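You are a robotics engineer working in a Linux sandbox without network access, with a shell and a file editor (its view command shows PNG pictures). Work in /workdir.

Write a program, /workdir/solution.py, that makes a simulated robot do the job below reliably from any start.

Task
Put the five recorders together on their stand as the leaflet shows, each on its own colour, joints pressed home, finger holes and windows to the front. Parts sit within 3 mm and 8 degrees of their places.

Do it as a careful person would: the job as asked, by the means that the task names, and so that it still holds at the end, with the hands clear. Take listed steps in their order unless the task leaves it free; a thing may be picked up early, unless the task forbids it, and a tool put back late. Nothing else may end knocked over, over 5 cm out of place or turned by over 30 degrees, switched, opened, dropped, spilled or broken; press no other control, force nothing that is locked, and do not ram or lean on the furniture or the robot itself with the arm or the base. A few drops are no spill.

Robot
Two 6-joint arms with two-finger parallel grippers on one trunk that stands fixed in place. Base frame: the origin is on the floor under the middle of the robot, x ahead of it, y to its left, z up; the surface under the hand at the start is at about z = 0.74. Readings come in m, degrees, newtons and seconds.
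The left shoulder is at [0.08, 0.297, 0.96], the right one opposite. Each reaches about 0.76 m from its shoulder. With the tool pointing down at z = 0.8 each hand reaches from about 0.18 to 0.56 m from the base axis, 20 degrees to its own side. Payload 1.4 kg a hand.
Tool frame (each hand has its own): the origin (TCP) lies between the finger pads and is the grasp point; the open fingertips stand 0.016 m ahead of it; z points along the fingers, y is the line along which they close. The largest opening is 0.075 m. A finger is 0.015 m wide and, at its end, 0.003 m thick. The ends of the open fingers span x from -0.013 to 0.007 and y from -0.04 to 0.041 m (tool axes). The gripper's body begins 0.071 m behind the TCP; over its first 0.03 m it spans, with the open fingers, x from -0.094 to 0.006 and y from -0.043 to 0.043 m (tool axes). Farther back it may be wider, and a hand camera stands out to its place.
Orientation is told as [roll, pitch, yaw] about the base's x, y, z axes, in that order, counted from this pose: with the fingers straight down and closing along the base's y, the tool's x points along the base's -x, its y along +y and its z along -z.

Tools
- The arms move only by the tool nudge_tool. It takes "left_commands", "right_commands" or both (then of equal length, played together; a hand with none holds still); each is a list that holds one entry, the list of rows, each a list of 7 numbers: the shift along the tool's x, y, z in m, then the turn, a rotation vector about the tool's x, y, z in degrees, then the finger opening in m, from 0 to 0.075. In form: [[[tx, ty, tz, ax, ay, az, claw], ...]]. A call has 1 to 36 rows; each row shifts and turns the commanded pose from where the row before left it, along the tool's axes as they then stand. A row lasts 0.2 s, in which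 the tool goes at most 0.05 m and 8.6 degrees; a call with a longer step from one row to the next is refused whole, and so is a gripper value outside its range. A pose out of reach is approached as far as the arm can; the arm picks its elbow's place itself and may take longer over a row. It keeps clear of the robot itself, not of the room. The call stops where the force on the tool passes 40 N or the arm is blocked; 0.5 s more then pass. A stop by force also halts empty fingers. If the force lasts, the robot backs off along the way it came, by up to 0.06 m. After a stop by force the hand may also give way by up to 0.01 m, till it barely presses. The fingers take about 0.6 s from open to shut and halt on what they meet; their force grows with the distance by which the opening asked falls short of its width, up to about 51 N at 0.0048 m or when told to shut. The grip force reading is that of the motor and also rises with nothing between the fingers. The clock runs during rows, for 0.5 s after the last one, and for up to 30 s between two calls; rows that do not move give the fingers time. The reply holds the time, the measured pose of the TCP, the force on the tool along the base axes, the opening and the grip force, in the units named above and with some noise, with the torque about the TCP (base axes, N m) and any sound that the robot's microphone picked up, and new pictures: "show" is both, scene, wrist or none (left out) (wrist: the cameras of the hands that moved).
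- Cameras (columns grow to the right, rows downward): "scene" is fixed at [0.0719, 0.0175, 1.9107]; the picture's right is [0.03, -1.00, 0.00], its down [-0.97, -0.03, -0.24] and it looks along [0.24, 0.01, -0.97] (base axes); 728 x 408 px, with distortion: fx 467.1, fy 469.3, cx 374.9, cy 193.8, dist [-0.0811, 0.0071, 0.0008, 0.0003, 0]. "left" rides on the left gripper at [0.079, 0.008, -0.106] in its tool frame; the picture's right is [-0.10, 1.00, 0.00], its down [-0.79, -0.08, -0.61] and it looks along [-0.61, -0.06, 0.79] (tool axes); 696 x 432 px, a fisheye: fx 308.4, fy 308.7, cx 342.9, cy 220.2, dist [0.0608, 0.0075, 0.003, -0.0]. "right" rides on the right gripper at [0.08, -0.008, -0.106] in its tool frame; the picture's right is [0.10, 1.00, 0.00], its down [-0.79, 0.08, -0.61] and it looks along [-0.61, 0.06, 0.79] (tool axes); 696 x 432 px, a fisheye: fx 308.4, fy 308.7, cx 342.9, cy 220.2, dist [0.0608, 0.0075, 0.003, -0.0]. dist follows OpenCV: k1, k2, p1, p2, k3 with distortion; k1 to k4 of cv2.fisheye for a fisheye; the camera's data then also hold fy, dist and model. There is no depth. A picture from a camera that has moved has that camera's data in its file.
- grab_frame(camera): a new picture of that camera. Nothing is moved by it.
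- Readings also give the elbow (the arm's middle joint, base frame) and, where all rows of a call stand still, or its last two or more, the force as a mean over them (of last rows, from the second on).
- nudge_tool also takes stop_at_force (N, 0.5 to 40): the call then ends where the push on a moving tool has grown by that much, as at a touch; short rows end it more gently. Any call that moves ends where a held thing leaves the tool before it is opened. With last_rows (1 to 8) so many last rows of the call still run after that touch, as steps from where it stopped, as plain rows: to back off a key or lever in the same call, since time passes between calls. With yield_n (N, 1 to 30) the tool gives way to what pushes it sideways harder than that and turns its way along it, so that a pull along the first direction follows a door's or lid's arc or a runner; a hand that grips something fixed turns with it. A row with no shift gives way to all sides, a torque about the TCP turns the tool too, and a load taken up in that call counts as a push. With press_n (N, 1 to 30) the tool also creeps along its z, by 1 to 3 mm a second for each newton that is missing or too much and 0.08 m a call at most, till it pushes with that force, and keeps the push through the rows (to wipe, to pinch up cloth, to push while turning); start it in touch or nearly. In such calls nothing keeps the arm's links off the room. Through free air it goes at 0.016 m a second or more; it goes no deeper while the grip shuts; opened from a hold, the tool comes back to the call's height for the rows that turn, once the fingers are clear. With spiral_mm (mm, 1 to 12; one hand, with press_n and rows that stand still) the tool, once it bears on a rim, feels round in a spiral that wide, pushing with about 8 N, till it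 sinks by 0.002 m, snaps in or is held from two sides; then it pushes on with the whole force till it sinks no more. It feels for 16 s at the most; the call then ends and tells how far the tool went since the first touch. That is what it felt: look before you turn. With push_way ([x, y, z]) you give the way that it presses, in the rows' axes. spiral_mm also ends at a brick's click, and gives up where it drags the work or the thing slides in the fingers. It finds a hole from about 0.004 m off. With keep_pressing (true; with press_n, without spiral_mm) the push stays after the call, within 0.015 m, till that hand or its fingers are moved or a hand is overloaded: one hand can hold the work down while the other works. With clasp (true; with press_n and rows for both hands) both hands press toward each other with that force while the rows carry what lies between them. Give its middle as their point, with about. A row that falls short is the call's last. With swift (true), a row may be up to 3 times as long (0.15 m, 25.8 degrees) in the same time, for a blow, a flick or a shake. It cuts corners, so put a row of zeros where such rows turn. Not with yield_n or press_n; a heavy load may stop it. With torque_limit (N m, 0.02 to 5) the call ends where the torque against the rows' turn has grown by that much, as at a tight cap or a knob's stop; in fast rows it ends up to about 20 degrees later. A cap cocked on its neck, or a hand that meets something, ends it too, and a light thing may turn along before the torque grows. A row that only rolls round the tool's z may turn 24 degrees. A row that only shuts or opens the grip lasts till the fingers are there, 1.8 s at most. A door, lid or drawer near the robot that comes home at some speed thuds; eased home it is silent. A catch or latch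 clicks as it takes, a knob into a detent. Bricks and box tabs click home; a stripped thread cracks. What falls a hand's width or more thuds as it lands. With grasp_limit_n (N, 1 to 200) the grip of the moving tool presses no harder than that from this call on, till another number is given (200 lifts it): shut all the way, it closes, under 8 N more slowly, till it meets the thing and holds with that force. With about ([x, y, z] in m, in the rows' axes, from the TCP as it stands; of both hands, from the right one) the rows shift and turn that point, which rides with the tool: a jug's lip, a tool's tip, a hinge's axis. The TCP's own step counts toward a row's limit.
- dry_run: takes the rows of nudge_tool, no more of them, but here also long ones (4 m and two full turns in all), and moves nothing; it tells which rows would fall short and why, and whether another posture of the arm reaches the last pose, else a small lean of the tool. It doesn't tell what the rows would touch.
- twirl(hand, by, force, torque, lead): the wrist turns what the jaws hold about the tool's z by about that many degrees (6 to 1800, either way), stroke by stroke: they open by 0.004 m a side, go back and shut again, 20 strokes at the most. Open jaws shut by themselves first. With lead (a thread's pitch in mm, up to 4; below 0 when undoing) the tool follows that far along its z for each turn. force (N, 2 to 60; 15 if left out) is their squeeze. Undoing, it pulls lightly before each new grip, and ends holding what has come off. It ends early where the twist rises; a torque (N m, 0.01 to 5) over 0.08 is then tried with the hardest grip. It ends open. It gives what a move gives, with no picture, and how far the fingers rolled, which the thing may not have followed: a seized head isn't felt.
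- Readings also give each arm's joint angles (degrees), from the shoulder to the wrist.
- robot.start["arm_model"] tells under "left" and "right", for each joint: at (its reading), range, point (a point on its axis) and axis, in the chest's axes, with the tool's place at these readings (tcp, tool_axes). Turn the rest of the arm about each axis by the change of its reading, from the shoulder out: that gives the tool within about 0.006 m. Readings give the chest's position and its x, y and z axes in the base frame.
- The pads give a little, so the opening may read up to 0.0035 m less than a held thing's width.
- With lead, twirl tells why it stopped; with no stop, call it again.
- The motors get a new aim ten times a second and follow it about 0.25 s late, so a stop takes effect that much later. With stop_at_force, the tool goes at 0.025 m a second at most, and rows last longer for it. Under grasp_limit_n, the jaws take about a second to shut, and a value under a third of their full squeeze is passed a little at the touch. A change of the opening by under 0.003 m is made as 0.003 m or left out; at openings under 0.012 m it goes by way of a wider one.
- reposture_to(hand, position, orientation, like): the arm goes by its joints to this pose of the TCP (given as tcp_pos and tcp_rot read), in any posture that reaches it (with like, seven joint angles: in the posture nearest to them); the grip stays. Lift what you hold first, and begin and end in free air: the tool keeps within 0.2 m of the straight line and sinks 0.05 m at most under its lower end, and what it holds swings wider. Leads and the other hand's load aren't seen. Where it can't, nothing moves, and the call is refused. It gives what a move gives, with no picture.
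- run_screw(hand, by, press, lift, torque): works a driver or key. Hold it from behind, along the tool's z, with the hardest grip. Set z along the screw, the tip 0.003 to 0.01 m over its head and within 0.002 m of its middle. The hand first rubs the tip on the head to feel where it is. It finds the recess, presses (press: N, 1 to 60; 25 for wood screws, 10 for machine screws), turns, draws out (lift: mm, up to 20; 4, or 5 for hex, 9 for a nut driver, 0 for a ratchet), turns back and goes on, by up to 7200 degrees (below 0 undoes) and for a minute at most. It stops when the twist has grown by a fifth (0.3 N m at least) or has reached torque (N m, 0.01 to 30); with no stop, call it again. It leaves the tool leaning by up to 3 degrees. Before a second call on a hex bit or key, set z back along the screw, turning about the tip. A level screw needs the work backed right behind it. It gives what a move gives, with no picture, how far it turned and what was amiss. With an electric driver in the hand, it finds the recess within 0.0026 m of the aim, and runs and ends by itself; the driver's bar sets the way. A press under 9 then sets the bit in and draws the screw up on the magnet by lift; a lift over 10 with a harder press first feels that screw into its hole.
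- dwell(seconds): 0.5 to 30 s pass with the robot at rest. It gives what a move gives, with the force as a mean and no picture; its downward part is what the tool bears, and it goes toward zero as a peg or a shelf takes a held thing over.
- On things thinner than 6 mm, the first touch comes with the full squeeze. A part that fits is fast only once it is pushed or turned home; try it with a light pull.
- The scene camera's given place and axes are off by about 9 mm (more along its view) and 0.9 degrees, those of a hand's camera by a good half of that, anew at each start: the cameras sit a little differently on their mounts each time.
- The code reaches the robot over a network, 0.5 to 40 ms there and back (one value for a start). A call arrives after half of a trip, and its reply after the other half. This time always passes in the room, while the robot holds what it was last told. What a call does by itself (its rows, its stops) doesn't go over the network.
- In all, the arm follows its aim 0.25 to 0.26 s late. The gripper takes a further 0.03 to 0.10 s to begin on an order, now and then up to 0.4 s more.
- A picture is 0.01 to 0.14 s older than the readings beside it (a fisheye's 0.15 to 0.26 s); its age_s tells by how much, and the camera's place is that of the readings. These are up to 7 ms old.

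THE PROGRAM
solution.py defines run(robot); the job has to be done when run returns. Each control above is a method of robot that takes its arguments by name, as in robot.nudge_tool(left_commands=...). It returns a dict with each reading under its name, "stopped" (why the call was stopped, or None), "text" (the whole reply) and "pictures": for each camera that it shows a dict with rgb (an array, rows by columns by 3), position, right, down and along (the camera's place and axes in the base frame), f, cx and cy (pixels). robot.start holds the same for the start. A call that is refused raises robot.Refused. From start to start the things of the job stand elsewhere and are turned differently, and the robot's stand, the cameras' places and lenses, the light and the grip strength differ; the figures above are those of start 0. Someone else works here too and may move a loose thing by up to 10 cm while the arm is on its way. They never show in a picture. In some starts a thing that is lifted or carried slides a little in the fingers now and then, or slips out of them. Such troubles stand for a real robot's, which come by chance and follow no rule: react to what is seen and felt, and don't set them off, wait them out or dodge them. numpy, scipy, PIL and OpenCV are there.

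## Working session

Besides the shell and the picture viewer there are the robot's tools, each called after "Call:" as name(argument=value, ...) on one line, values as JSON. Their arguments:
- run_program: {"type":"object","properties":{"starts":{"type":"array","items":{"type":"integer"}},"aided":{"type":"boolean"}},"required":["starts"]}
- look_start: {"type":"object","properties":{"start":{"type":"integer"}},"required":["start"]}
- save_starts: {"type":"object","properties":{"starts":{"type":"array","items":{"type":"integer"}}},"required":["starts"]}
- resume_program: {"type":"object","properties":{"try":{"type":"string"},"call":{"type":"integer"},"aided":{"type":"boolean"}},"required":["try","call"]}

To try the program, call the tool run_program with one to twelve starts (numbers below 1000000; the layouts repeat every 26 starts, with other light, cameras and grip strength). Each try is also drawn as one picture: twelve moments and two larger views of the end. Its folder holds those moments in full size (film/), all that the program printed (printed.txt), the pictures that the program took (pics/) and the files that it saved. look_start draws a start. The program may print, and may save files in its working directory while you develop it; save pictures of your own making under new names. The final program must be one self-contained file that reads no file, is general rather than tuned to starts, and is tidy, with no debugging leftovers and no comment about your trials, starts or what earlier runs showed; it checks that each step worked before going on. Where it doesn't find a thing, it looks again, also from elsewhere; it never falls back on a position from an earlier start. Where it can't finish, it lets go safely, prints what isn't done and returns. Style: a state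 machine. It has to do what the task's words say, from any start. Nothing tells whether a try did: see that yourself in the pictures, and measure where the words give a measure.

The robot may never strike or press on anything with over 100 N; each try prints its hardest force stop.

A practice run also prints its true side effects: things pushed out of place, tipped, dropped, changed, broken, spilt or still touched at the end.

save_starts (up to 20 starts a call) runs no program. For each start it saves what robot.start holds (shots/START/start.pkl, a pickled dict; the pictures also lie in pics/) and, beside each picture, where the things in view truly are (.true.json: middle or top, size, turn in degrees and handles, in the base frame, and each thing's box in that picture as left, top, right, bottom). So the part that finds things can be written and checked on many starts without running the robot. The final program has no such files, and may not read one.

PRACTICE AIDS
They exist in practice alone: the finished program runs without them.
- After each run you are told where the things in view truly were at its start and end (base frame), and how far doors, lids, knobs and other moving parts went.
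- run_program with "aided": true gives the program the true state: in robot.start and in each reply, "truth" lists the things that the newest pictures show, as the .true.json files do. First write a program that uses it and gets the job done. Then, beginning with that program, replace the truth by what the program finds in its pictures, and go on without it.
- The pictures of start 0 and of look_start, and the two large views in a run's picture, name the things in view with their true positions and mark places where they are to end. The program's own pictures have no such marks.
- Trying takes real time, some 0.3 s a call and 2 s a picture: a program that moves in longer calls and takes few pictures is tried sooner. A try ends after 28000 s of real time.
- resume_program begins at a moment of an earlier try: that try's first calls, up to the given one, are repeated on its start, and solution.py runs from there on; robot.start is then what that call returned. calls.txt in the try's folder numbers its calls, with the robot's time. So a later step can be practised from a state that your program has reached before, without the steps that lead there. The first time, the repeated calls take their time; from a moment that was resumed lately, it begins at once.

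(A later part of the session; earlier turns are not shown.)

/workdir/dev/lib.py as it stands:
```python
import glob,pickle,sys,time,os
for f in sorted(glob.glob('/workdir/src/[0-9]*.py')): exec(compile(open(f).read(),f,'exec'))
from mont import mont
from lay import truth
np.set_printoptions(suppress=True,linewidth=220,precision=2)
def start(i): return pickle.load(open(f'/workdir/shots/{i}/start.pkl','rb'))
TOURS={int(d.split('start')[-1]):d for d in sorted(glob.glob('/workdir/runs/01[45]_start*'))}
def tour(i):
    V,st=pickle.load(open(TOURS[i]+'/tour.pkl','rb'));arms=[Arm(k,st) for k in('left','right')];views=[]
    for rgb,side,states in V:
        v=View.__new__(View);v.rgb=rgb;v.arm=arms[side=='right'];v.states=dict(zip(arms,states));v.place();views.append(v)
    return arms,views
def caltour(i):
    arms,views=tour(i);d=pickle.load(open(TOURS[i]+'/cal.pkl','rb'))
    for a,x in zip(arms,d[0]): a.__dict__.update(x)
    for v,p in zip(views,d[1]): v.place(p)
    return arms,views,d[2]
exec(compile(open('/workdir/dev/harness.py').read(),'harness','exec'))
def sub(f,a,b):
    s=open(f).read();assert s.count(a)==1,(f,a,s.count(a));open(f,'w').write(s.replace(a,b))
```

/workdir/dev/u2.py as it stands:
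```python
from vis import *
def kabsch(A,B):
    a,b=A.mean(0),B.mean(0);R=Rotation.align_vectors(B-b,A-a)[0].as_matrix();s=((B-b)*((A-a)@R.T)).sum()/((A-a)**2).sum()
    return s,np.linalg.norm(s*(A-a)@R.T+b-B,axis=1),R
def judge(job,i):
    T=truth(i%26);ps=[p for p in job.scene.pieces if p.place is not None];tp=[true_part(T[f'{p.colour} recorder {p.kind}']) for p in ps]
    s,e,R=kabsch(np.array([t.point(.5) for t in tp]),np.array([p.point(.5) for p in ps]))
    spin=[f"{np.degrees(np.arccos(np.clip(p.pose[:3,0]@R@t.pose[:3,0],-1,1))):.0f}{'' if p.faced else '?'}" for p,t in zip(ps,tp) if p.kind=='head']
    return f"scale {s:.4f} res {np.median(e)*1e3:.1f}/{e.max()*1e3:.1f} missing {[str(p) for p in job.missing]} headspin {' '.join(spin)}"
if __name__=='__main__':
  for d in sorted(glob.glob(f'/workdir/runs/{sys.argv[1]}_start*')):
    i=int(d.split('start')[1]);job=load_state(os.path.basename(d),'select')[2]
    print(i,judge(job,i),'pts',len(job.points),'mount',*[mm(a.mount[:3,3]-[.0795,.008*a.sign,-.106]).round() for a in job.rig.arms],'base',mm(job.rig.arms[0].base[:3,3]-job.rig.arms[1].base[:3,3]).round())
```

```bash
cd /workdir && cat src/25_rig.py src/30_view.py src/35_calibration.py
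```

```text
class Hitch(Exception):
    """A step did not go as planned."""


class Baulk(Hitch):
    """The robot has held back, to keep clear of itself."""


class Rig:
    """Both arms and the link to the robot."""

    def __init__(self, robot):
        self.robot = robot
        self.arms = [Arm("left", robot.start), Arm("right", robot.start)]
        self.heard = ""

    def other(self, arm):
        return self.arms[arm is self.arms[0]]

    def drive(self, aims, show="none"):
        """Plays a list of aims for each arm given, together; returns the last reply."""
        stations = {arm: arm.stations(way) for arm, way in aims.items()}
        length = max(map(len, stations.values()))
        for first in range(0, length, ROWS):
            numbers = range(first, min(first + ROWS, length))
            commands = {arm.side + "_commands": [[arm.row_to(way[min(n, len(way) - 1)]) for n in numbers]]
                        for arm, way in stations.items()}
            reply = self.robot.nudge_tool(**commands, show=show if numbers.stop == length else "none")
            self.read(reply)
            baulk = next((f"{key}: {reply[key]}" for key in reply if "out of reach" in key or "would meet" in key), None)
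            if reply["stopped"] or baulk:
                for arm in self.arms:
                    self.anchor(arm)
                raise Hitch(reply["stopped"]) if reply["stopped"] else Baulk(baulk)
        return reply

    def read(self, reply):
        self.heard += str(reply.get("heard", ""))
        for arm in self.arms:
            arm.read(reply)

    def anchor(self, arm):
        """Sets the command to a known pose, after the robot has changed it by itself."""
        arm.aim = np.clip(arm.reading, JOINT_LOW + DEG, JOINT_HIGH - DEG)
        tool, down = chain(arm.aim)[2], hand_axes(0.0, 0.0)
        position = (arm.shoulder + tool[:3, 3]).round(4)
        angles = Rotation.from_matrix(tool[:3, :3] @ down.T).as_euler("xyz", degrees=True).round(1)
        arm.command = frame(position - arm.shoulder, Rotation.from_euler("xyz", angles, degrees=True).as_matrix() @ down)
        arm.adrift = True
        with suppress(self.robot.Refused):
            self.read(self.robot.reposture_to(hand=arm.side, position=position.tolist(), orientation=angles.tolist()))
            arm.adrift = False

    def glide(self, routes):
        """Moves arms through free air by way of the given joint angles, easing in and out."""
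        aims, last_stretch = {}, {}
        for arm, route in routes.items():
            corners = np.array([arm.angles, *route])
            arm.trail = corners[-2::-1]
            fine = np.vstack([np.linspace(a, b, 20) for a, b in zip(corners, corners[1:])])
            tools = arm.pose(fine)
            steps = np.linalg.norm(untwist(inverse(tools[:-1]) @ tools[1:]).reshape(-1, 2, 3), axis=2)
            clock = np.r_[0, np.cumsum((steps / [ROW_SHIFT, ROW_TURN]).max(1) + 1e-9)]
            count = int(clock[-1] * 1.05) + 3
            pace = np.minimum(np.minimum(np.arange(1, count + 1), np.arange(count, 0, -1)), 3)
            ticks = np.cumsum(pace) / pace.sum() * clock[-1]
            path = list(np.column_stack([np.interp(ticks, clock, joint) for joint in fine.T]))
            aims[arm], last_stretch[arm] = arm.aims_along(path + path[-1:] * 2), corners[-1] - corners[-2]
        self.drive(aims)
        for arm in routes:
            arm.learn_lead(last_stretch[arm])
            if arm.adrift:
                self.anchor(arm)

    def slide(self, arm, tool, pace=0.012, urge=0.0):
        """Moves the tool in a straight line, by so much a row and easing out; returns what the joints fall short by."""
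        step = untwist(inverse(arm.tool) @ tool)
        count = int(max(np.linalg.norm(step[:3]) / pace, np.linalg.norm(step[3:]) / (4 * DEG))) + 2
        ticks = np.cumsum(np.minimum(np.arange(count, 0, -1), 3))
        path = arm.solve(arm.tool @ twist(np.outer(ticks / ticks[-1], step)))
        self.follow(arm, path + urge)
        return path[-1] - arm.angles

    def close_in(self, arm, tool):
        """Advances the fingers to a pose in stages, each making up for what the joints have fallen short by."""
        urge = np.zeros(6)
        for back in (0.024, 0, 0, 0):
            if distance(arm.tool, tool)[0] > 0.002:
                short = self.slide(arm, tool @ frame(-back * Z), 0.008, urge)
                urge += np.clip(short - np.clip(short / 2, -0.15 * DEG, 0.15 * DEG), -0.7 * DEG, 0.7 * DEG)
        if distance(arm.tool, tool)[0] > 0.007:
            raise Hitch("the hand doesn't get there")

    def follow(self, arm, path):
        """Moves through joint angles, one set a row, and lets the arm settle."""
        if joint_margin(path - arm.offset).min() < 1.5 * DEG:
            raise Hitch("out of reach")
        self.drive({arm: arm.aims_along([*path, path[-1], path[-1]])})

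    def trim(self, arm, tip, goal):
        """Steers with the wrist till the shoulder alone would bring a point of the tool down on a goal.

        A joint that is eased on sticks and then jumps, so each try takes a run-up from above.
        """
        urge = np.zeros(6)
        for _ in range(10):
            spot, rates = arm.landing(tip, goal[2])
            if np.linalg.norm(goal - spot) < 0.0007:
                return
            change = np.r_[0, 0, 0, np.clip(np.linalg.solve(rates[:2, 3:5], (goal - spot)[:2]), -3 * DEG, 3 * DEG), 0]
            moves = np.linalg.norm(rates * change, axis=0) > 0.00035
            wanted = arm.angles + change * moves
            if not 0.004 < carry(arm.pose(wanted), tip)[2] - goal[2] < 0.012:
                wanted = arm.levelled(wanted, tip, goal[2] + HOVER)
            run_up = np.outer([1.5, 1.5, 0.9, 0.35, 0], np.sign(arm.rates(wanted, spot)[2]) * DEG)
            self.follow(arm, wanted + (urge + run_up) * moves)
            urge += 0.5 * (wanted - arm.angles) * moves

    def push(self, arm, tool, force, rows=3):
        """Builds up or eases a force with the tool at a pose."""
        aim = arm.aim_to_push(arm.solve(tool), force)
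        if joint_margin(aim) < 0:
            raise Hitch("can't push from here")
        self.drive({arm: [*np.linspace(arm.aim, aim, rows + 1)[1:], aim]})

    def jaws(self, arm, opening):
        arm.opening = opening
        with suppress(Baulk):
            self.drive({arm: [arm.aim] * 2})

    def look(self, *arms):
        """A view from the camera of each of these arms."""
        pictures = self.drive({arm: [arm.aim] for arm in arms}, show="wrist")["pictures"]
        return [View(pictures[arm.side]["rgb"], arm, self.arms) for arm in arms]


# --------------------------------------------------------------------- views

def fisheye(points, lens):
    """Pixels of points given in the camera's axes."""
    off = np.hypot(points[..., 0], points[..., 1]) + 1e-12
    angle = np.arctan2(off, points[..., 2])
    square = angle * angle
    scale = angle * (1 + square * (lens[..., 4] + square * (lens[..., 5] + square * lens[..., 6]))) / off
    return points[..., :2] * scale[..., None] * lens[..., :2] + lens[..., 2:4]


def sight_lines(pixels, lens):
    flat = (pixels - lens[..., 2:4]) / lens[..., :2]
    angle = bent = np.linalg.norm(flat, axis=-1)
    for _ in range(10):
        angle = bent / (1 + angle ** 2 * (lens[..., 4] + angle ** 2 * (lens[..., 5] + angle ** 2 * lens[..., 6])))
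    return np.concatenate([unit(flat) * np.sin(angle)[..., None], np.cos(angle)[..., None]], -1)


def sample(image, pixels):
    """An image's values between its pixels."""
    flat = pixels.astype(np.float32).reshape(-1, 2)
    padded = np.vstack([flat, np.zeros((1024 - len(flat) % 1024, 2), np.float32)]).reshape(-1, 1024, 2)
    values = cv2.remap(image, padded, None, cv2.INTER_LINEAR, borderMode=cv2.BORDER_REPLICATE)
    return values.reshape((-1,) + image.shape[2:])[:len(flat)].reshape(pixels.shape[:-1] + image.shape[2:])


class View:
    """A hand camera's picture, with where the camera was and what the robot itself hid from it."""

    def __init__(self, rgb, arm, arms):
        self.rgb, self.arm = rgb, arm
        self.black = np.percentile(cv2.blur(rgb, (5, 5))[::4, ::4], 3, axis=(0, 1))
        self.states = {each: (each.reading, each.torque, each.width) for each in arms}
        self.place()

    def place(self, pose=None):
        angles = {arm: reading + arm.link_shift(torque) for arm, (reading, torque, _) in self.states.items()}
        self.tools = {arm: arm.pose(angles[arm]) for arm in angles}
        self.pose = self.tools[self.arm] @ self.arm.mount if pose is None else pose
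        self.eye, self.lens = self.pose[:3, 3], self.arm.lens
        self.free = np.zeros(self.rgb.shape[:2], np.float32)      # how far each pixel sees past the robot
        cv2.circle(self.free, self.lens[2:4].astype(int).tolist(), int(1.1 * self.lens[0]), 9.0, -1)
        rim = turn(2, np.arange(8) * np.pi / 4)[..., 0]
        covers = []
        for arm, (_, _, width) in self.states.items():
            middles = carry(inverse(self.pose), arm.balls(angles[arm], width))
            across = unit(np.cross(middles, X))
            edges = middles[:, None] + (ARM_RADII + 0.0015)[:, None, None] * (
                rim[:, :1] * across[:, None] + rim[:, 1:2] * np.cross(unit(middles), across)[:, None])
            ahead = (unit(middles)[:, 2] > 0.1) & ((ARM_GROUPS < 4) | (arm is not self.arm))
            for group in np.unique(ARM_GROUPS[ahead]):
                own = ahead & (ARM_GROUPS == group)
                hull = cv2.convexHull(fisheye(edges[own], self.lens).round().astype(np.int32).reshape(-1, 2))
                covers.append((np.linalg.norm(middles[own], axis=1).min() - 0.01, hull))
        for depth, hull in sorted(covers, key=lambda cover: -cover[0]):
            cv2.fillConvexPoly(self.free, hull, float(depth))
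        self.free[:3] = self.free[-3:] = self.free[:, :3] = self.free[:, -3:] = 0

    def pixels(self, points):
        return fisheye((points - self.eye) @ self.pose[:3, :3], self.lens)

    def sees(self, points, pixels=None):
        pixels = self.pixels(points) if pixels is None else pixels
        return sample(self.free, pixels.round()) > np.linalg.norm(points - self.eye, axis=-1)

    def colours(self, pixels):
        """Colours at these pixels, without the camera's cast."""
        return sample(self.rgb, pixels) * self.arm.gains


# --------------------------------------------------------------- calibration

def match_features(views):
    """Spots seen in three views or more, as arrays of view number, spot number and pixel."""
    sift = cv2.SIFT_create(1200, contrastThreshold=0.012)
    pixels, looks = [], []
    for view in views:
        grey = cv2.cvtColor(view.rgb, cv2.COLOR_RGB2GRAY)
        mask = cv2.erode((view.free > 5).astype(np.uint8), np.ones((15, 15)))
        spots, look = sift.detectAndCompute(grey, mask)
        look = look if spots else np.zeros((0, 128))
        pixels.append(np.reshape([spot.pt for spot in spots], (-1, 2)) - 0.25)
        looks.append(np.sqrt(look / look.sum(1, keepdims=True)))
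    first = np.cumsum([0] + [len(each) for each in pixels])
    apart = np.array([[np.linalg.norm(a.eye - b.eye) + 0.25 * np.linalg.norm(a.pose[:3, 2] - b.pose[:3, 2])
                       for b in views] for a in views])
    links = [np.zeros((0, 2), int)]
    for i, j in sorted({(min(i, j), max(i, j)) for i, row in enumerate(apart) for j in np.argsort(row)[1:13]}):
        if min(len(looks[i]), len(looks[j])) < 20:
            continue
        unlike = 1 - looks[i] @ looks[j].T
        best, two = unlike.argmin(1), np.partition(unlike, 1, axis=1)
        here = np.flatnonzero((two[:, 0] < 0.55 * two[:, 1]) & (unlike.argmin(0)[best] == np.arange(len(best))))
        if len(here) < 18:
            continue
        a, b = sight_lines(pixels[i][here], views[i].lens), sight_lines(pixels[j][best[here]], views[j].lens)
        agree = cv2.findEssentialMat(a[:, :2] / a[:, 2:], b[:, :2] / b[:, 2:], np.eye(3), cv2.RANSAC, 0.999, 0.004)[1]
        if agree is not None and agree.sum() >= 16:
            links.append(np.column_stack([first[i] + here, first[j] + best[here]])[agree.ravel() > 0])
    links = np.vstack(links)
    graph = sparse.coo_matrix((np.ones(len(links)), links.T), shape=(first[-1], first[-1]))
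    spot = connected_components(graph, directed=False)[1]
    seen_in = np.repeat(np.arange(len(views)), np.diff(first))
    counts = sparse.coo_matrix((np.ones(len(spot)), (spot, seen_in))).toarray()
    keep = ((counts.sum(1) >= 3) & (counts.max(1) == 1))[spot]
    return seen_in[keep], np.unique(spot[keep], return_inverse=True)[1], np.vstack(pixels)[keep]


def blocks(values, columns, count):
    """A sparse matrix with one block in each row of blocks."""
    return sparse.bsr_matrix((values, columns, np.arange(len(columns) + 1)),
                             shape=(values.shape[1] * len(columns), values.shape[2] * count)).tocsr()


def sums(values, index):
    out = np.zeros((index.max() + 1,) + values.shape[1:])
    np.add.at(out, index, values)
    return out


def bundle_adjust(cameras, spread, seen_in, spot, pixels):
    """The values, of zero mean and a known spread, for which cameras(values) best explain the matched spots."""
    values = np.zeros(len(spread))
    poses, lenses = cameras(values)
    lines = (poses[seen_in, :3, :3] @ sight_lines(pixels, lenses[seen_in])[..., None])
    across = 1.001 * np.eye(3) - lines * lines.transpose(0, 2, 1)
    points = np.linalg.solve(sums(across, spot), sums(across @ (poses[seen_in, :3, 3:] + 0.7 * lines), spot))[..., 0]
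    for step in range(22):
        poses, lenses = cameras(values)
        if step % 4 == 0:
            moved = [cameras(values + nudge) for nudge in 1e-6 * np.eye(len(values))]
            by_value = np.array([np.hstack([untwist(inverse(poses) @ pose), lens - lenses]).ravel()
                                 for pose, lens in moved]).T / 1e-6
        back, lens = inverse(poses)[seen_in], lenses[seen_in]
        local = (back[:, :3, :3] @ points[spot, :, None])[..., 0] + back[:, :3, 3]
        shown = fisheye(local, lens)
        miss = np.linalg.norm(shown - pixels, axis=1)
        weight = 2.5 / np.hypot(1, miss / max(0.6, 30 * 0.6 ** step))[:, None, None]
        by_local = weight * np.stack([fisheye(local + n, lens) - shown for n in 1e-6 * np.eye(3)], -1) / 1e-6
        by_lens = weight * np.stack([fisheye(local, lens + n) - shown for n in np.eye(7)], -1)
        by_point = by_local @ back[:, :3, :3]
        by_camera = blocks(np.concatenate([-by_local, np.cross(by_local, local[:, None]), by_lens], 2),
                           seen_in, len(poses))
        away = points - poses[:, :3, 3].mean(0)
        away /= (away ** 2).sum(1, keepdims=True)
        damping = 1e-6 * np.eye(3) + max(0.003, 30 * 0.4 ** step) * away[:, :, None] * away[:, None]
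        slack = blocks(np.linalg.inv(sums(by_point.transpose(0, 2, 1) @ by_point, spot) + damping),
                       np.arange(len(points)), len(points))
        by_point, gaps = blocks(by_point, spot, len(points)), ((shown - pixels) * weight[:, 0]).ravel()
        tie, pull = by_camera.T @ by_point, by_point.T @ gaps
        normal = by_value.T @ (by_camera.T @ by_camera - tie @ slack @ tie.T).toarray() @ by_value
        change = -np.linalg.solve(normal + np.diag(spread ** -2.0),
                                  by_value.T @ (by_camera.T @ gaps - tie @ (slack @ pull)) + values / spread ** 2)
        points = points - (slack @ (pull + tie.T @ (by_value @ change))).reshape(-1, 3)
        values = values + change
    return values, points[sums(miss, spot) < 0.8 * np.bincount(spot)], np.median(miss)


def calibrate(arms, views):
    """Finds how arms and cameras truly stand from what they saw; returns points in the room."""
    side = np.array([arms.index(view.arm) for view in views])
    readings, torques = (np.array([view.states[view.arm][k] for view in views]) for k in (0, 1))
    given = [(arm.base, arm.offset, arm.mount, arm.flex, arm.backlash, arm.lens) for arm in arms]
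    arm_spread = np.r_[[0.004] * 3, [0.01] * 3, [0.04] * 6, [0.006] * 3, [0.01] * 3, 0.3 * FLEX, 0.4 * BACKLASH,
                       [4.0] * 4, 0.01, 0.002, 0.001]

    def cameras(values):
        poses, slips = np.zeros((len(views), 4, 4)), values[2 * len(arm_spread):].reshape(-1, 6)
        for k, (arm, (base, offset, mount, flex, backlash, lens)) in enumerate(zip(arms, given)):
            own = np.split(values[k * len(arm_spread):][:len(arm_spread)], [6, 12, 18, 24, 30])
            arm.base, arm.offset, arm.mount = base @ twist(own[0]), offset + own[1], mount @ twist(own[2])
            arm.flex, arm.backlash, arm.lens = flex + own[3], backlash + own[4], lens + own[5]
            poses[side == k] = arm.pose((readings + arm.link_shift(torques) + slips)[side == k]) @ arm.mount
        return poses, np.array([arm.lens for arm in arms])[side]

    matches = match_features(views)
    if len(matches[0]) < 300:
        raise Hitch("the pictures have too little in common")
    values, points, miss = bundle_adjust(cameras, np.r_[arm_spread, arm_spread, [0.05 * DEG] * readings.size], *matches)
    for view, pose in zip(views, cameras(values * (miss < 1))[0]):
        view.place(pose)
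    if not miss < 1:
        raise Hitch("the pictures don't agree")
    return points
```

```bash
cd /workdir && cat src/80_job.py
```

```text
# ------------------------------------------------------------- state machine

# Poses of the left hand: x, y, z, heading, lean, roll.
TOUR = [(0.5, 0.15, 1.05, 20, 30, -10), (0.4, 0.2, 1.0, 50, 30, -30), (0.3, 0.15, 1.0, 30, 10, -10),
        (0.2, 0.15, 1.0, 0, 50, -10), (0.45, 0.15, 1.0, 30, 50, 0), (0.2, 0.15, 1.0, -30, 40, 20),
        (0.2, 0.25, 1.0, -50, 30, 20), (0.25, 0.5, 1.0, 0, 10, -30), (0.25, 0.6, 1.0, 0, 50, 20),
        (0.25, 0.6, 1.0, -10, 20, 30), (0.55, 0.55, 1.05, -20, 50, 30), (0.45, 0.6, 1.0, -30, 50, 0),
        (0.5, 0.35, 1.0, -60, 50, 30), (0.45, 0.15, 1.0, -80, 20, 10)]
PATIENCE = 20                                                     # plans and hitches spent on one part


class Job:
    """Each state is a method that returns the next state."""

    def __init__(self, robot):
        self.rig, self.scene = Rig(robot), Scene()
        self.pilot = Pilot(self.rig, self.scene)
        self.views, self.points = [], None
        stages = [("head", self.foresee), ("foot", self.plan), ("head", self.foresee), ("body", self.plan),
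                  ("head", self.plan), ("head", self.review), ("foot", self.plan), ("body", self.plan),
                  ("head", self.plan)]
        self.agenda = [(self.scene.of_kind(kind), state) for kind, state in stages]
        self.part, self.move, self.missing = None, None, []
        self.effort, self.shunned = Counter(), defaultdict(list)
        self.reached_in = False                                   # whether the fingers are beside a resting part

    def run(self, state):
        while state:
            state = self.step(state)

    def step(self, state):
        try:
            return state()
        except (Hitch, self.rig.robot.Refused) as hitch:
            print(f"{state.__name__} ({self.part or 'table'}): {hitch}")
            self.effort[self.part] += 1
            if self.part is None:
                return self.calibrate if self.effort[None] < 3 else self.report
            return self.recover if self.effort[self.part] < 2 * PATIENCE else self.report

    def calibrate(self):
        """Looks at the table from all round, and learns from that how arms and cameras truly stand."""
        arms, self.views = self.rig.arms, []
        tour = np.add(TOUR, np.multiply([0, 0, 0.015, 0, -5, 0], self.effort[None]))
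        for arm in arms:
            arm.opening = AJAR
        for stop in range(1, len(tour) + 1):
            self.rig.glide({arm: [arm.posture(*tour[(7 + arm.sign * stop) % len(tour)])] for arm in arms})
            self.views += self.rig.look(*arms)
        self.points = calibrate(arms, self.views)
        for arm in arms:
            balance_colours(arm, self.views)
        return self.survey

    def survey(self):
        """Finds the things, levels the model on them, and finds them once more."""
        scene, views = self.scene, self.views
        for _ in range(2):
            votes = Votes(views)
            scene.find_leaflet(self.points)
            scene.find_stand(votes, views)
            scene.find(scene.pieces, votes, views)
            motion = scene.slope()
            self.points = carry(motion, self.points)
            for arm in self.rig.arms:
                arm.base = motion @ arm.base
            for view in views:
                view.place(motion @ view.pose)
            for part in scene.known:
                part.place = motion @ part.place
        self.missing = [part for part in scene.pieces if part.place is None]
        if len(self.missing) > 3:
            raise Hitch("too few parts are seen")
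        scene.find_supports()
        for part in scene.known:
            face(part, scene.nearest(part, views, 10), scene.besides(part))
        self.views = []
        return self.select

    def select(self):
        """Turns to the next part, in the leaflet's order."""
        scene = self.scene
        if self.missing:
            self.part = self.missing[0]
            return self.locate
        for parts, state in self.agenda:
            while parts:
                self.part = part = parts[0]
                if part.place is not None and self.effort[part] < PATIENCE and (state != self.plan or scene.due(part)):
                    return state
                parts.pop(0)
        return self.finish

    @property
    def queue(self):
        """The parts that are left in the present stage."""
        return next(parts for parts, _ in self.agenda if parts)

    def foresee(self):
        """Plans to bring a head nearer now if the growing recorders would bar the way to it."""
        scene, part = self.scene, self.part
        to_come = [replace(other, place=scene.due_pose(other)).solid for other in scene.pieces if other is not part]
        planner = Planner(scene, self.rig.arms, part, self.shunned[part], to_come)
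        move = planner.costs(planner.source, planner.later_rooms).min() > AWKWARD and planner.plan(to_table=True)
        if move and self.effort[part] < PATIENCE / 3:
            self.move = move
            self.effort[part] += 1
            return self.approach
        self.queue.pop(0)
        return self.select

    def plan(self):
        """Chooses the part's next move; a part that can't be taken yet waits for the others of its kind."""
        part, queue = self.part, self.queue
        self.effort[part] += 1
        planner = Planner(self.scene, self.rig.arms, part, self.shunned[part])
        move = self.effort[part] <= PATIENCE and planner.plan() or part.holder and planner.plan_to_let_go()
        if move:
            self.move = move
            return self.transport if part.holder else self.approach
        self.effort[part] += PATIENCE // 4
        queue.append(queue.pop(0))
        return self.select

    def approach(self):
        """Brings the open hand close, and makes sure that things are as planned for."""
        part, move, arm = self.part, self.move, self.move.arm
        fault = self.scene.fault(part)
        self.pilot.reach(arm, part.pose @ move.grasp @ frame(-STANDOFF * Z), move.opening)
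        self.take_stock(self.rig.look(arm))
        shift, turned = distance(move.source.pose @ move.grasp, part.pose @ move.grasp)
        as_planned = shift < 0.006 and (turned < 8 * DEG or not part.faced) and self.scene.fault(part) == fault
        return self.grasp if as_planned and not self.missing else self.select

    def take_stock(self, views):
        """Updates the part at hand from new views, and notes what is missing."""
        scene, part = self.scene, self.part
        found = scene.sight(part, views)
        self.missing = [part] * (not found) + [other for other in scene.gone(views) if other is not part]
        if found:
            scene.face_stack(part, views)

    def grasp(self):
        part, move, arm = self.part, self.move, self.move.arm
        tool = part.pose @ frame(rotation=turn(2, yaw(inverse(part.pose) @ move.source.pose))) @ move.grasp
        self.reached_in, self.rig.heard = True, ""
        self.rig.close_in(arm, tool)
        self.rig.jaws(arm, 0.0)
        if arm.width < 2 * part.shape.radius_at(move.grasp[2, 3]) - 0.005:
            raise Hitch("the fingers have missed it")
        for each in self.scene.stack(part):
            each.place, each.holder, each.sure = inverse(arm.tool) @ each.place, arm, each.sure and each.upright
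        if self.is_stuck():
            return self.press
        return self.twist if part.upright and distance(move.source.pose, move.target.pose)[0] < 0.012 else self.lift

    def target_tool(self, height=0.0):
        """The tool's pose that holds the part at this height over its target."""
        part, move = self.part, self.move
        pose = move.target.pose @ frame(rotation=turn(2, yaw(move.grasp @ part.place)))
        if move.target.mate:
            due = self.scene.due_pose(part)
            pose = due if move.last and part.faced else frame(due[:3, 3], pose[:3, :3])
        return frame(height * Z) @ pose @ inverse(part.place)

    def plan_is_stale(self):
        """Whether the part lies in the fingers too differently from what the move was planned for."""
        arm, (shift, turned) = self.move.arm, distance(self.move.grasp, inverse(self.part.place))
        angles = arm.solve(np.array([self.target_tool(), self.target_tool(self.move.target.depth + HEADROOM)]))
        if not self.part.faced:
            turned = np.linalg.norm(self.move.grasp[2, :3] - self.part.place[:3, 2])
        return shift > 0.008 or turned > 14 * DEG or joint_margin(angles - arm.offset).min() < 3 * DEG

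    def is_to_be_pressed(self):
        return self.move.last and self.part.kind != "foot" and not self.part.joined

    def is_stuck(self):
        """Whether the part is a head so far down its tenon that it would take the body along if moved."""
        part, scene = self.part, self.scene
        return (part.kind == "head" and not part.joined and scene.seated(part)
                and scene.off_nest(part)[2] < 0.85 * self.move.target.depth)

    def twist(self):
        """Turns the part where it stands, as far as there is room for."""
        part, move, arm = self.part, self.move, self.move.arm
        angle = wrap(yaw(self.target_tool() @ inverse(arm.tool)))
        tools = about(part.point(0), np.linspace(0, angle, int(abs(angle) / (4 * DEG)) + 2)) @ arm.tool
        room = Room(self.scene, arm, self.rig.other(arm), without=self.scene.stack(part))
        free = [np.isfinite(room.cost(arm.solve(tools @ frame(-back * Z)), move.opening, LEAST_GAP - 0.001, AMPLE))
                for back in (0, STANDOFF)]
        end = max(np.flatnonzero(np.cumprod(free[0]) * free[1]), default=0)
        if end:
            self.rig.follow(arm, arm.solve(np.array([*frame(0.003 * Z) @ tools[:end + 1], frame(-0.001 * Z) @ tools[end]])))
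        if end < len(tools) - 1:
            self.shunned[part].append((arm, tools[-1]))
            return self.release
        return self.match if self.is_to_be_pressed() else self.release

    def lift(self):
        arm = self.move.arm
        self.rig.slide(arm, frame((self.move.source.depth + HEADROOM) * Z) @ arm.tool, 0.008)
        self.scene.gauge(self.part, self.rig.look(arm))
        return self.plan if self.plan_is_stale() else self.transport

    def transport(self):
        target, self.reached_in = self.move.target, False
        self.pilot.reach(self.move.arm, self.target_tool(target.depth + HEADROOM), 0.0)
        self.reached_in = True
        return self.align if target.mate else self.set_down

    def set_down(self):
        """Stands or lays the part on the table, to take it anew."""
        part, arm = self.part, self.move.arm
        if np.isfinite(self.move.cost):
            self.scene.gauge(part, self.rig.look(arm))
            if self.plan_is_stale():
                return self.plan
        self.rig.slide(arm, self.target_tool(HOVER), 0.005)
        self.rig.follow(arm, [arm.levelled(arm.angles, part.place[:3, 3], part.point(0)[2] - drop)
                              for drop in np.linspace(0, part.bottom - TABLE + 0.002, 4)[1:]])
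        return self.release

    def align(self):
        """Lines the part up over its mate, seen by its own hand's camera and from the side by the other."""
        part, arm, target = self.part, self.move.arm, self.move.target
        mate, mouth = target.mate, target.mate.point(1)
        side = unit(np.cross(Z, carry(arm.tool, arm.mount[:3, 3]) - mouth))
        self.pilot.post([self.rig.other(arm)], mouth + np.outer([-0.04, -0.02, 0, 0.01, 0.02, 0.04], Z), 0.18,
                        lambda ways: 2.5 * np.abs(ways @ side) - ways[:, 2] + 1.5 * np.minimum(ways @ mate.pose[:3, 0], 0.6),
                        [part, mate])
        for _ in range(6):
            self.scene.gauge(part, self.rig.look(*self.rig.arms), mate)
            if self.plan_is_stale():
                return self.plan
            tip, mouth, hover = part.place[:3, 3], mate.point(1), self.target_tool(target.depth + HOVER)
            shift, turned = distance(arm.tool, hover)
            if shift > 0.008 or turned > 2.5 * DEG:
                self.rig.slide(arm, hover, 0.005)
            elif np.linalg.norm(arm.landing(tip, mouth[2])[0] - mouth) < 0.001:
                return self.insert
            self.rig.trim(arm, tip, mouth)
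        raise Hitch("it doesn't come into line")

    def insert(self):
        """Lowers the part into its mate, as far as it goes freely."""
        part, arm, target = self.part, self.move.arm, self.move.target
        self.rig.follow(arm, [arm.levelled(arm.angles, part.place[:3, 3], target.mate.point(1)[2] - 0.005)])
        if part.kind == "head":
            self.scene.gauge(part, self.rig.look(*self.rig.arms), target.mate)
            if self.scene.off_nest(part)[2] > target.depth - 0.001:
                raise Hitch("it has missed the tenon")
            return self.press
        self.pilot.park(self.rig.other(arm))
        self.rig.slide(arm, self.target_tool(-0.0015 if part.kind == "foot" else 0.001), 0.004)
        if self.scene.off_nest(part)[2] > 0.005:
            raise Hitch("it doesn't slide on")
        return self.match if self.is_to_be_pressed() else self.release

    def match(self):
        """Makes sure that the holes are in line across the joint, before it is pressed."""
        part, arm, mate = self.part, self.move.arm, self.move.target.mate
        self.pilot.confront([self.rig.other(arm)], [mate, part])
        for slack in np.array([2, 3, 4, 6]) * DEG:
            views = self.rig.look(*self.rig.arms)
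            for each in (part, mate):
                self.scene.face_stack(each, views)
            if not (part.faced and mate.faced):
                break
            if abs(wrap(yaw(part.pose) - yaw(mate.pose))) < slack:
                return self.press
            if self.plan_is_stale():
                break
            self.rig.slide(arm, self.target_tool(0.003))
        self.pilot.park(self.rig.other(arm))
        return self.release

    def press(self):
        """Presses harder step by step, holding the part in line, till the joint snaps home."""
        arm, tool, aside = self.move.arm, self.target_tool(), np.zeros(3)
        self.pilot.park(self.rig.other(arm))
        for force in np.arange(6, PRESS + 5, 4):
            drift = (arm.tool - tool)[:3, 3] * [1, 1, 0]
            if "snap" in self.rig.heard or np.linalg.norm(drift) > 0.012:
                break
            aside -= 200 * drift
            self.rig.push(arm, tool, aside - force * Z)
        self.rig.push(arm, tool, np.zeros(3), 8)
        if "snap" not in self.rig.heard:
            self.shunned[self.part].append((arm, tool))
        return self.release

    def release(self):
        part, arm = self.part, self.move.arm
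        part.joined |= "snap" in self.rig.heard and part.kind != "foot"
        self.scene.let_go(part)
        self.rig.jaws(arm, self.move.opening)
        if self.reached_in:
            self.reached_in = False
            self.rig.slide(arm, arm.tool @ frame(-STANDOFF * Z))
        return self.check

    def check(self):
        """Looks whether the part has stayed where it was put."""
        part = self.part
        self.take_stock(self.rig.look(self.move.arm))
        matters = self.move.last or not part.faced or part.kind == "head" and part.upright
        return self.inspect if matters and not part.sure and not self.missing else self.select

    def inspect(self):
        """Looks at the part from the side on which its holes or window should be; at a head till that is seen."""
        part = self.part
        self.pilot.park(*self.rig.arms)
        self.take_stock(self.rig.look(self.pilot.confront(self.rig.arms, self.scene.stack(part))))
        if part.kind != "head" or part.sure or self.missing:
            return self.select
        self.effort[part] += 1
        return self.inspect if self.effort[part] % 4 else self.select

    def review(self):
        """Goes over the finished recorders once more."""
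        self.queue.pop(0)
        return self.inspect if self.scene.seated(self.part) else self.select

    def locate(self):
        """Looks for a missing part: first round where it was, then all over the table."""
        scene, part = self.scene, self.missing.pop(0)
        middles = [np.array([x, y, TABLE]) for x in (0.62, 0.33) for y in (-0.42, 0.42, 0)]
        haunts, span = [], 1.0
        if part.place is not None:
            middles.insert(0, part.point(0.5) * [1, 1, 0] + TABLE * Z)
            haunts, span = [part.place, scene.due_pose(part)], 0.12
        self.pilot.park(*self.rig.arms)
        self.pilot.unknown = [Solid(frame(middles[0]), (span, span, part.shape.length + BOARD_SIZE[2]))]
        try:
            for middle in middles:
                if scene.retrieve(part, haunts, middle, self.pilot.look_round(middle)):
                    break
        finally:
            self.pilot.unknown = []
        return self.select

    def recover(self):
        """Gets back to a known state after a hitch."""
        scene, part, move = self.scene, self.part, self.move
        if move is None or move.part is not part:
            return self.select
        arm = move.arm
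        if not part.holder:
            self.shunned[part].append((arm, move.source.pose @ move.grasp))
            return self.release if self.reached_in else self.select
        if arm.width < part.shape.radius or part.joined or "snap" in self.rig.heard:
            return self.release
        mouth = scene.mate(part).point(1)
        self.shunned[part].append((arm, self.target_tool()))
        if self.is_stuck():
            return self.release
        if np.linalg.norm((part.point(0) - mouth)[:2]) < 0.02:
            self.rig.slide(arm, frame(max(mouth[2] + HEADROOM - part.bottom, 0) * Z) @ arm.tool, 0.008)
        return self.plan

    def finish(self):
        self.pilot.park(*self.rig.arms)
        return self.report

    def report(self):
        for part in self.scene.pieces:
            if self.scene.fault(part):
                print(f"Not done: the {part} {self.scene.fault(part)}")


def run(robot):
    job = Job(robot)
    job.run(job.calibrate)
```

```bash
cd /workdir && cat dev/mk.sh dev/harness.py dev/u4.py dev/u5.py
```

```text
# usage: mk.sh 'extra python line(s)'
cd /workdir; cat src/[0-9]*.py dev/harness.py > solution.py; printf '%s\n' "$@" >> solution.py; python dev/names.py solution.py


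# ================= development harness =================
import pickle, io, os, time, hashlib, weakref, traceback, sys
np.set_printoptions(suppress=True, linewidth=250, precision=1)
RESUME = None; STOP = lambda job, state: False; PREP = lambda job, state: state
_ids = {}
import zlib
_SH = {}
def shape_of(k):
    if k not in _SH: _SH[k] = Shape(*k)
    return _SH[k]
class _P(pickle.Pickler):
    def persistent_id(s, o):
        if isinstance(o, type) and globals().get(o.__name__) is o and o.__module__ == __name__: return ('c', o.__name__)
        if isinstance(o, Spy): return ('r', 0)
        if isinstance(o, Shape): return ('s', min(((k, m) for k in KINDS for m in (False, True)), key=lambda k: abs(shape_of(k).length - o.length) + abs(shape_of(k).radius - o.radius)))
        if isinstance(o, np.ndarray) and o.size > 200000 and o.ndim == 3:
            if id(o) not in _ids or _ids[id(o)][0]() is not o:
                h = os.path.basename(STORE) + '/' + hashlib.md5(o.tobytes()).hexdigest()[:12]; _ids[id(o)] = (weakref.ref(o), h); os.makedirs(STORE, exist_ok=True)
                cv2.imwrite(f'/workdir/store/{h}.jpg', o[..., ::-1], [cv2.IMWRITE_JPEG_QUALITY, 98, cv2.IMWRITE_JPEG_SAMPLING_FACTOR, cv2.IMWRITE_JPEG_SAMPLING_FACTOR_444])
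            return ('j', _ids[id(o)][1])
STORE = '/workdir/store/' + time.strftime('%d%H')
View.__getstate__ = lambda s: {k: v for k, v in s.__dict__.items() if k != 'free'}
Scene.__getstate__ = lambda s: dict(s.__dict__, table_spots=s.table_spots.round(4).astype(np.float32))
def _lazy(s, k):
    if k != 'free': raise AttributeError(k)
    tools = s.tools; s.place(s.pose); s.tools = tools; return s.free
View.__getattr__ = _lazy
class _U(pickle.Unpickler):
    def persistent_load(s, p):
        return globals()[p[1]] if p[0] == 'c' else None if p[0] in 'ra' else shape_of(p[1]) if p[0] == 's' else cv2.imread(f'/workdir/store/{p[1]}.jpg')[..., ::-1].copy()
def dumps(o):
    b = io.BytesIO(); _P(b).dump(o); return zlib.compress(b.getvalue(), 1)
def loads(b): return _U(io.BytesIO(zlib.decompress(b) if b[0] == 0x78 else b)).load()
def records(run, name='states'):
    f = open(f'/workdir/runs/{run}/{name}.pkl', 'rb')
    while True:
        try: yield pickle.load(f)
        except Exception: return
def load_state(run, call):
    n, name, b = [r for r in records(run) if r[0] == call or call == r[1] or call is None][0 if call is not None else -1]
    return n, name, loads(b)
def log(*a):
    if SPY: print(SPY[0].n, *a, file=SPY[0].file, flush=True)
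    elif LOUD: print(*a)
SPY = []; LOUD = []
class Spy:
    def __init__(s, robot):
        s.robot, s.n, s.start, s.Refused, s.truth = robot, 0, robot.start, robot.Refused, {}
        s.file = open('log.txt', 'w'); SPY.append(s); s.wait = 0
    def __getattr__(s, name):
        def call(**kw):
            t = time.time()
            try: rep = getattr(s.robot, name)(**kw)
            except s.robot.Refused as e: log('REFUSED', name, str(e)[:200]); raise
            s.n += 1; s.wait += time.time() - t; s.rep = rep
            for t in rep.pop('truth', None) or []: s.truth[t['name'].replace(' recorder', '')] = dict(t, n=s.n)
            odd = [(k[:90], v) for k, v in rep.items() if v is not None and not k.startswith(('left_', 'right_', 'chest', 'text', 'pict', 'clock', 'stops so')) and 'allow' not in k]
            if odd: log('  reply', odd)
            pickle.dump((s.n, name, {k: v for k, v in rep.items() if k not in ('pictures', 'text')}, s.truth, [k for k in kw if 'comm' in k]), open('calls.pkl', 'ab'))
            return rep
        return call
def told(part):
    t = SPY[0].truth.get(str(part))
    return '' if not t or t['n'] < SPY[0].n else f"[{part.kind} {np.multiply(t['centre'], 1e3).round().astype(int)} y{(t['yaw'] + 90 + 180) % 360 - 180:.0f} t{t['tilt']:.0f}]"
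_step, _look = Job.step, Rig.look
def look(s, *arms):
    views = _look(s, *arms)
    pickle.dump((SPY[0].n, SPY[0].state, dumps((SPY[0].job, views)), SPY[0].truth), open('looks.pkl', 'ab')); return views
def step(job, state):
    spy = SPY[0]; spy.state = state.__name__
    pickle.dump((spy.n, state.__name__, dumps(job)), open('states.pkl', 'ab'))
    part = getattr(job, 'part', None)
    log(state.__name__.upper(), part, *([told(part), told(job.scene.mate(part))] if part else []))
    if STOP(job, state.__name__) or os.path.exists('/workdir/STOP'): return None
    return _step(job, state)
def run(robot):
    cv2.setNumThreads(1); Job.step, Rig.look = step, look
    spy = Spy(robot); t = time.time()
    if RESUME:
        spy.n, name, job = load_state(*RESUME); job.rig.robot = spy; state = PREP(job, getattr(job, name))
    else: job = Job(spy); state = PREP(job, job.calibrate)
    spy.job = job
    import builtins; globals()['print'] = lambda *a, **k: builtins.print(*a, **k) if k else log('PRINT', *a)
    try: job.run(state)
    except Exception: log(traceback.format_exc()); builtins.print(traceback.format_exc()[-150:])
    builtins.print('calls', spy.n, 'real', int(time.time() - t), 'wait', int(spy.wait), 'cpu', int(time.process_time()), 'MB', __import__('resource').getrusage(0).ru_maxrss >> 10)
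def mm(v): return (np.asarray(v) * 1e3).round(1)
def tell(m):
    p = m.part; g = m.grasp; lean = np.degrees(np.arctan2(-g[2, 0], -g[2, 2])); sk = np.degrees(np.arcsin(g[2, 1])); ro = np.degrees(np.arcsin((p.pose @ g)[2, 1]))
    return m.arm.side[0].upper() + f'{lean:.0f}/{g[2,3]/p.shape.length:.2f}' + (f'(sk{sk:.0f},ro{ro:.0f},sh{np.hypot(*g[:2,3])*1e3:.0f})' if abs(sk) > 5 or abs(ro) > 8 else '') + ('!' if m.last else 's' if m.target.mate else 't' if m.target.pose[2, 2] > .9 else 'l') + f' c{m.cost:.1f}'
def hook(owner, name, after):
    f = getattr(owner, name) if owner else globals()[name]
    def g(*a, **k):
        t = time.process_time(); r = f(*a, **k); after(r, time.process_time() - t, *a); return r
    setattr(owner, name, g) if owner else globals().update({name: g})
hook(Planner, 'plan', lambda r, t, *a: log('  plan', r and tell(r), f'{t:.1f}s'))
hook(Room, 'route', lambda r, t, *a: (not r or t > 1) and log('  route', r and len(r), f'{t:.1f}s'))
hook(Rig, 'jaws', lambda r, t, s, arm, w: w or log('  width', mm(arm.width)))
hook(Rig, 'trim', lambda r, t, s, arm, tip, goal: log('  trim', mm(arm.landing(tip, goal[2])[0] - goal)[:2], 'h', mm(carry(arm.tool, tip)[2] - goal[2])))
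hook(Rig, 'push', lambda r, t, s, arm, tool, F, *a: log('  push', F, 'drift', mm((arm.tool - tool)[:3, 3]), told(SPY[0].job.part), told(SPY[0].job.move.target.mate)))
_fit, _face = fit, face
def fit(slacks, views, others=(), reach=0.004):
    who = sys._getframe(1).f_code.co_name; old = [p.pose for p in slacks]; r = _fit(slacks, views, others, reach)
    if who in ('sight', 'gauge') or who == 'gone' and r[0] < .35:
        log('  ' + who, *[f'{p if who == "gone" else p.kind} {s:.2f} d{mm(p.point(0) - o[:3, 3])} r{distance(p.pose, o)[1] / DEG:.1f}' for p, s, o in zip(slacks, r, old)])
    return r
def face(part, views, others):
    old = part.pose; r = _face(part, views, others)
    if part.kind != 'seat' and sys._getframe(1).f_code.co_name != 'survey': log('  face', part.kind, 'seen' if r else 'kept' if part.faced else 'guess', f'{yaw(inverse(old) @ part.pose) / DEG:+.0f} ->{wrap(yaw(part.pose) - np.pi) / DEG:.1f}', SPY and told(part))
    return r
def by_colour(*colours):
    def prep(job, state):
        job.agenda = [([job.scene.parts[c, k]], job.plan) for c in colours for k in KINDS[1:]]; return state
    return prep
from u2 import *
import lib,inspect
src=open('/workdir/src/35_calibration.py').read().replace("    return values, points[","    KEEP.update(values=values,normal=normal,spread=spread,miss=miss,seen_in=seen_in,spot=spot,cameras=cameras)\n    return values, points[")
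lib.KEEP=KEEP={};exec(src,lib.__dict__);_mf=lib.match_features
def fresh(run):
    job=load_state(run,'survey')[2];a0=load_state(run,'calibrate')[2].rig.arms
    for a,o in zip(job.rig.arms,a0):
        for k in('base','offset','mount','flex','backlash','lens'): setattr(a,k,getattr(o,k))
    for v in job.views: v.place()
    f=f'/workdir/runs/{run}/matches.pkl'
    if not os.path.exists(f): pickle.dump(_mf(job.views),open(f,'wb'))
    lib.match_features=lambda v:pickle.load(open(f,'rb'));return job
if __name__=='__main__':
  for i in sys.argv[1:]:
    job=fresh(f'030_start{i}');lib.calibrate(job.rig.arms,job.views);K=KEEP;v=K['values'];C=np.linalg.inv(K['normal']+np.diag(K['spread']**-2.));sd=np.sqrt(np.diag(C))
    sl=v[74:].reshape(-1,2,6)/DEG
    print(i,'miss %.2f'%np.median(K['miss']),'obs/view L',np.bincount(K['seen_in'][K['miss']<1],minlength=28)[::2],'slip rms',sl.std(0).mean(1).round(3).tolist())
    for k in(0,1): o=37*k;print('   off',(v[o+6:o+12]/DEG).round(1),'sd',(sd[o+6:o+12]/DEG).round(2).tolist(),'base',mm(v[o:o+3]),'mount',mm(v[o+12:o+15]),mm(sd[o+12:o+15]),(v[o+15:o+18]/DEG).round(1))
  q=np.array([w.states[w.arm][0] for w in job.views[::2]])/DEG;print(q.T.round())
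from u4 import *
import re
from scipy.optimize import least_squares
def holds(run,arms):
    C={n:(rep,T) for n,_,rep,T,_ in records(run,'calls')};H=[]
    for l in open(f'/workdir/runs/{run}/log.txt'):
        m=re.match(r'\d+ +plan ([LR])',l)
        if m: k=int(m[1]=='R');arm=arms[k]
        m=re.match(r'(\d+) (LIFT|ALIGN|SET_DOWN) (\w+ \w+)',l)
        if m:
            n=int(m[1]);rep,T=C[n];t=T[m[3]];arm.read(rep);q=arm.reading;way=np.zeros(6)
            for b in range(n-1,max(n-9,0),-1):
                arm.read(C[b][0]);d=q-arm.reading;way=np.where((way==0)&(abs(d)>.3*DEG),np.sign(d),way)
            tq=STIFFNESS*way*(FRICTION+FRICTION_BY_LOAD*abs(weight_torque(q)))-weight_torque(q)
            if m[2]=='LIFT': H.append([k,m[3],[]])
            if t['n']==n and len(H[-1][2])<2: H[-1][2].append((q,tq,np.array(t['centre'])))
    return [h for h in H if len(h[2])==2]
if __name__=='__main__':
  for i in sys.argv[1:]:
    job=fresh(f'030_start{i}');lib.calibrate(job.rig.arms,job.views);H=holds(f'029_start{i}',job.rig.arms)
    if i=='16': print((KEEP['values'][74:].reshape(-1,2,6)[:,0].T/DEG*100).round().astype(int))
    for k in(0,1):
        a=job.rig.arms[k];q,tq,c=(np.array([[x[j] for x in h[2]] for h in H if h[0]==k]) for j in range(3))
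        def res(p,S):
            p=p*S;T=a.base@twist(p[:6])@chain(q+a.link_shift(tq)+p[6:12]+p[12:18]*(q-[0,0,1.5,1.1,0,0])-p[18:24]*tq)[2]
            x=(inverse(T)@np.concatenate([c,c[...,:1]*0+1],-1)[...,None])[...,:3,0]-p[24:27];return np.r_[x[:,0,1]/.001,(x[:,1]-x[:,0]).ravel()/.001]
        out=[]
        for name,sl in dict(base=[],off=[(6,12,.03)],gain=[(12,18,.03)],flex=[(18,24,2*FLEX)],offflex=[(6,12,.03),(18,24,2*FLEX)]).items():
            S=np.r_[[.02]*3,[.03]*3,np.zeros(21)]
            for lo,hi,s in sl: S[lo:hi]=s
            p=least_squares(lambda p:np.r_[res(p,S),p],np.zeros(27)).x;out.append(f'{name} {res(p,S).std():.1f}'+''.join(str(((p*S)[lo:hi]/DEG).round(1)) for lo,hi,_ in sl if i=='16' and k==0))
        print(i,k,*out)
        if i=='16' and k==0: print((q/DEG).round().astype(int).reshape(-1,12))
```

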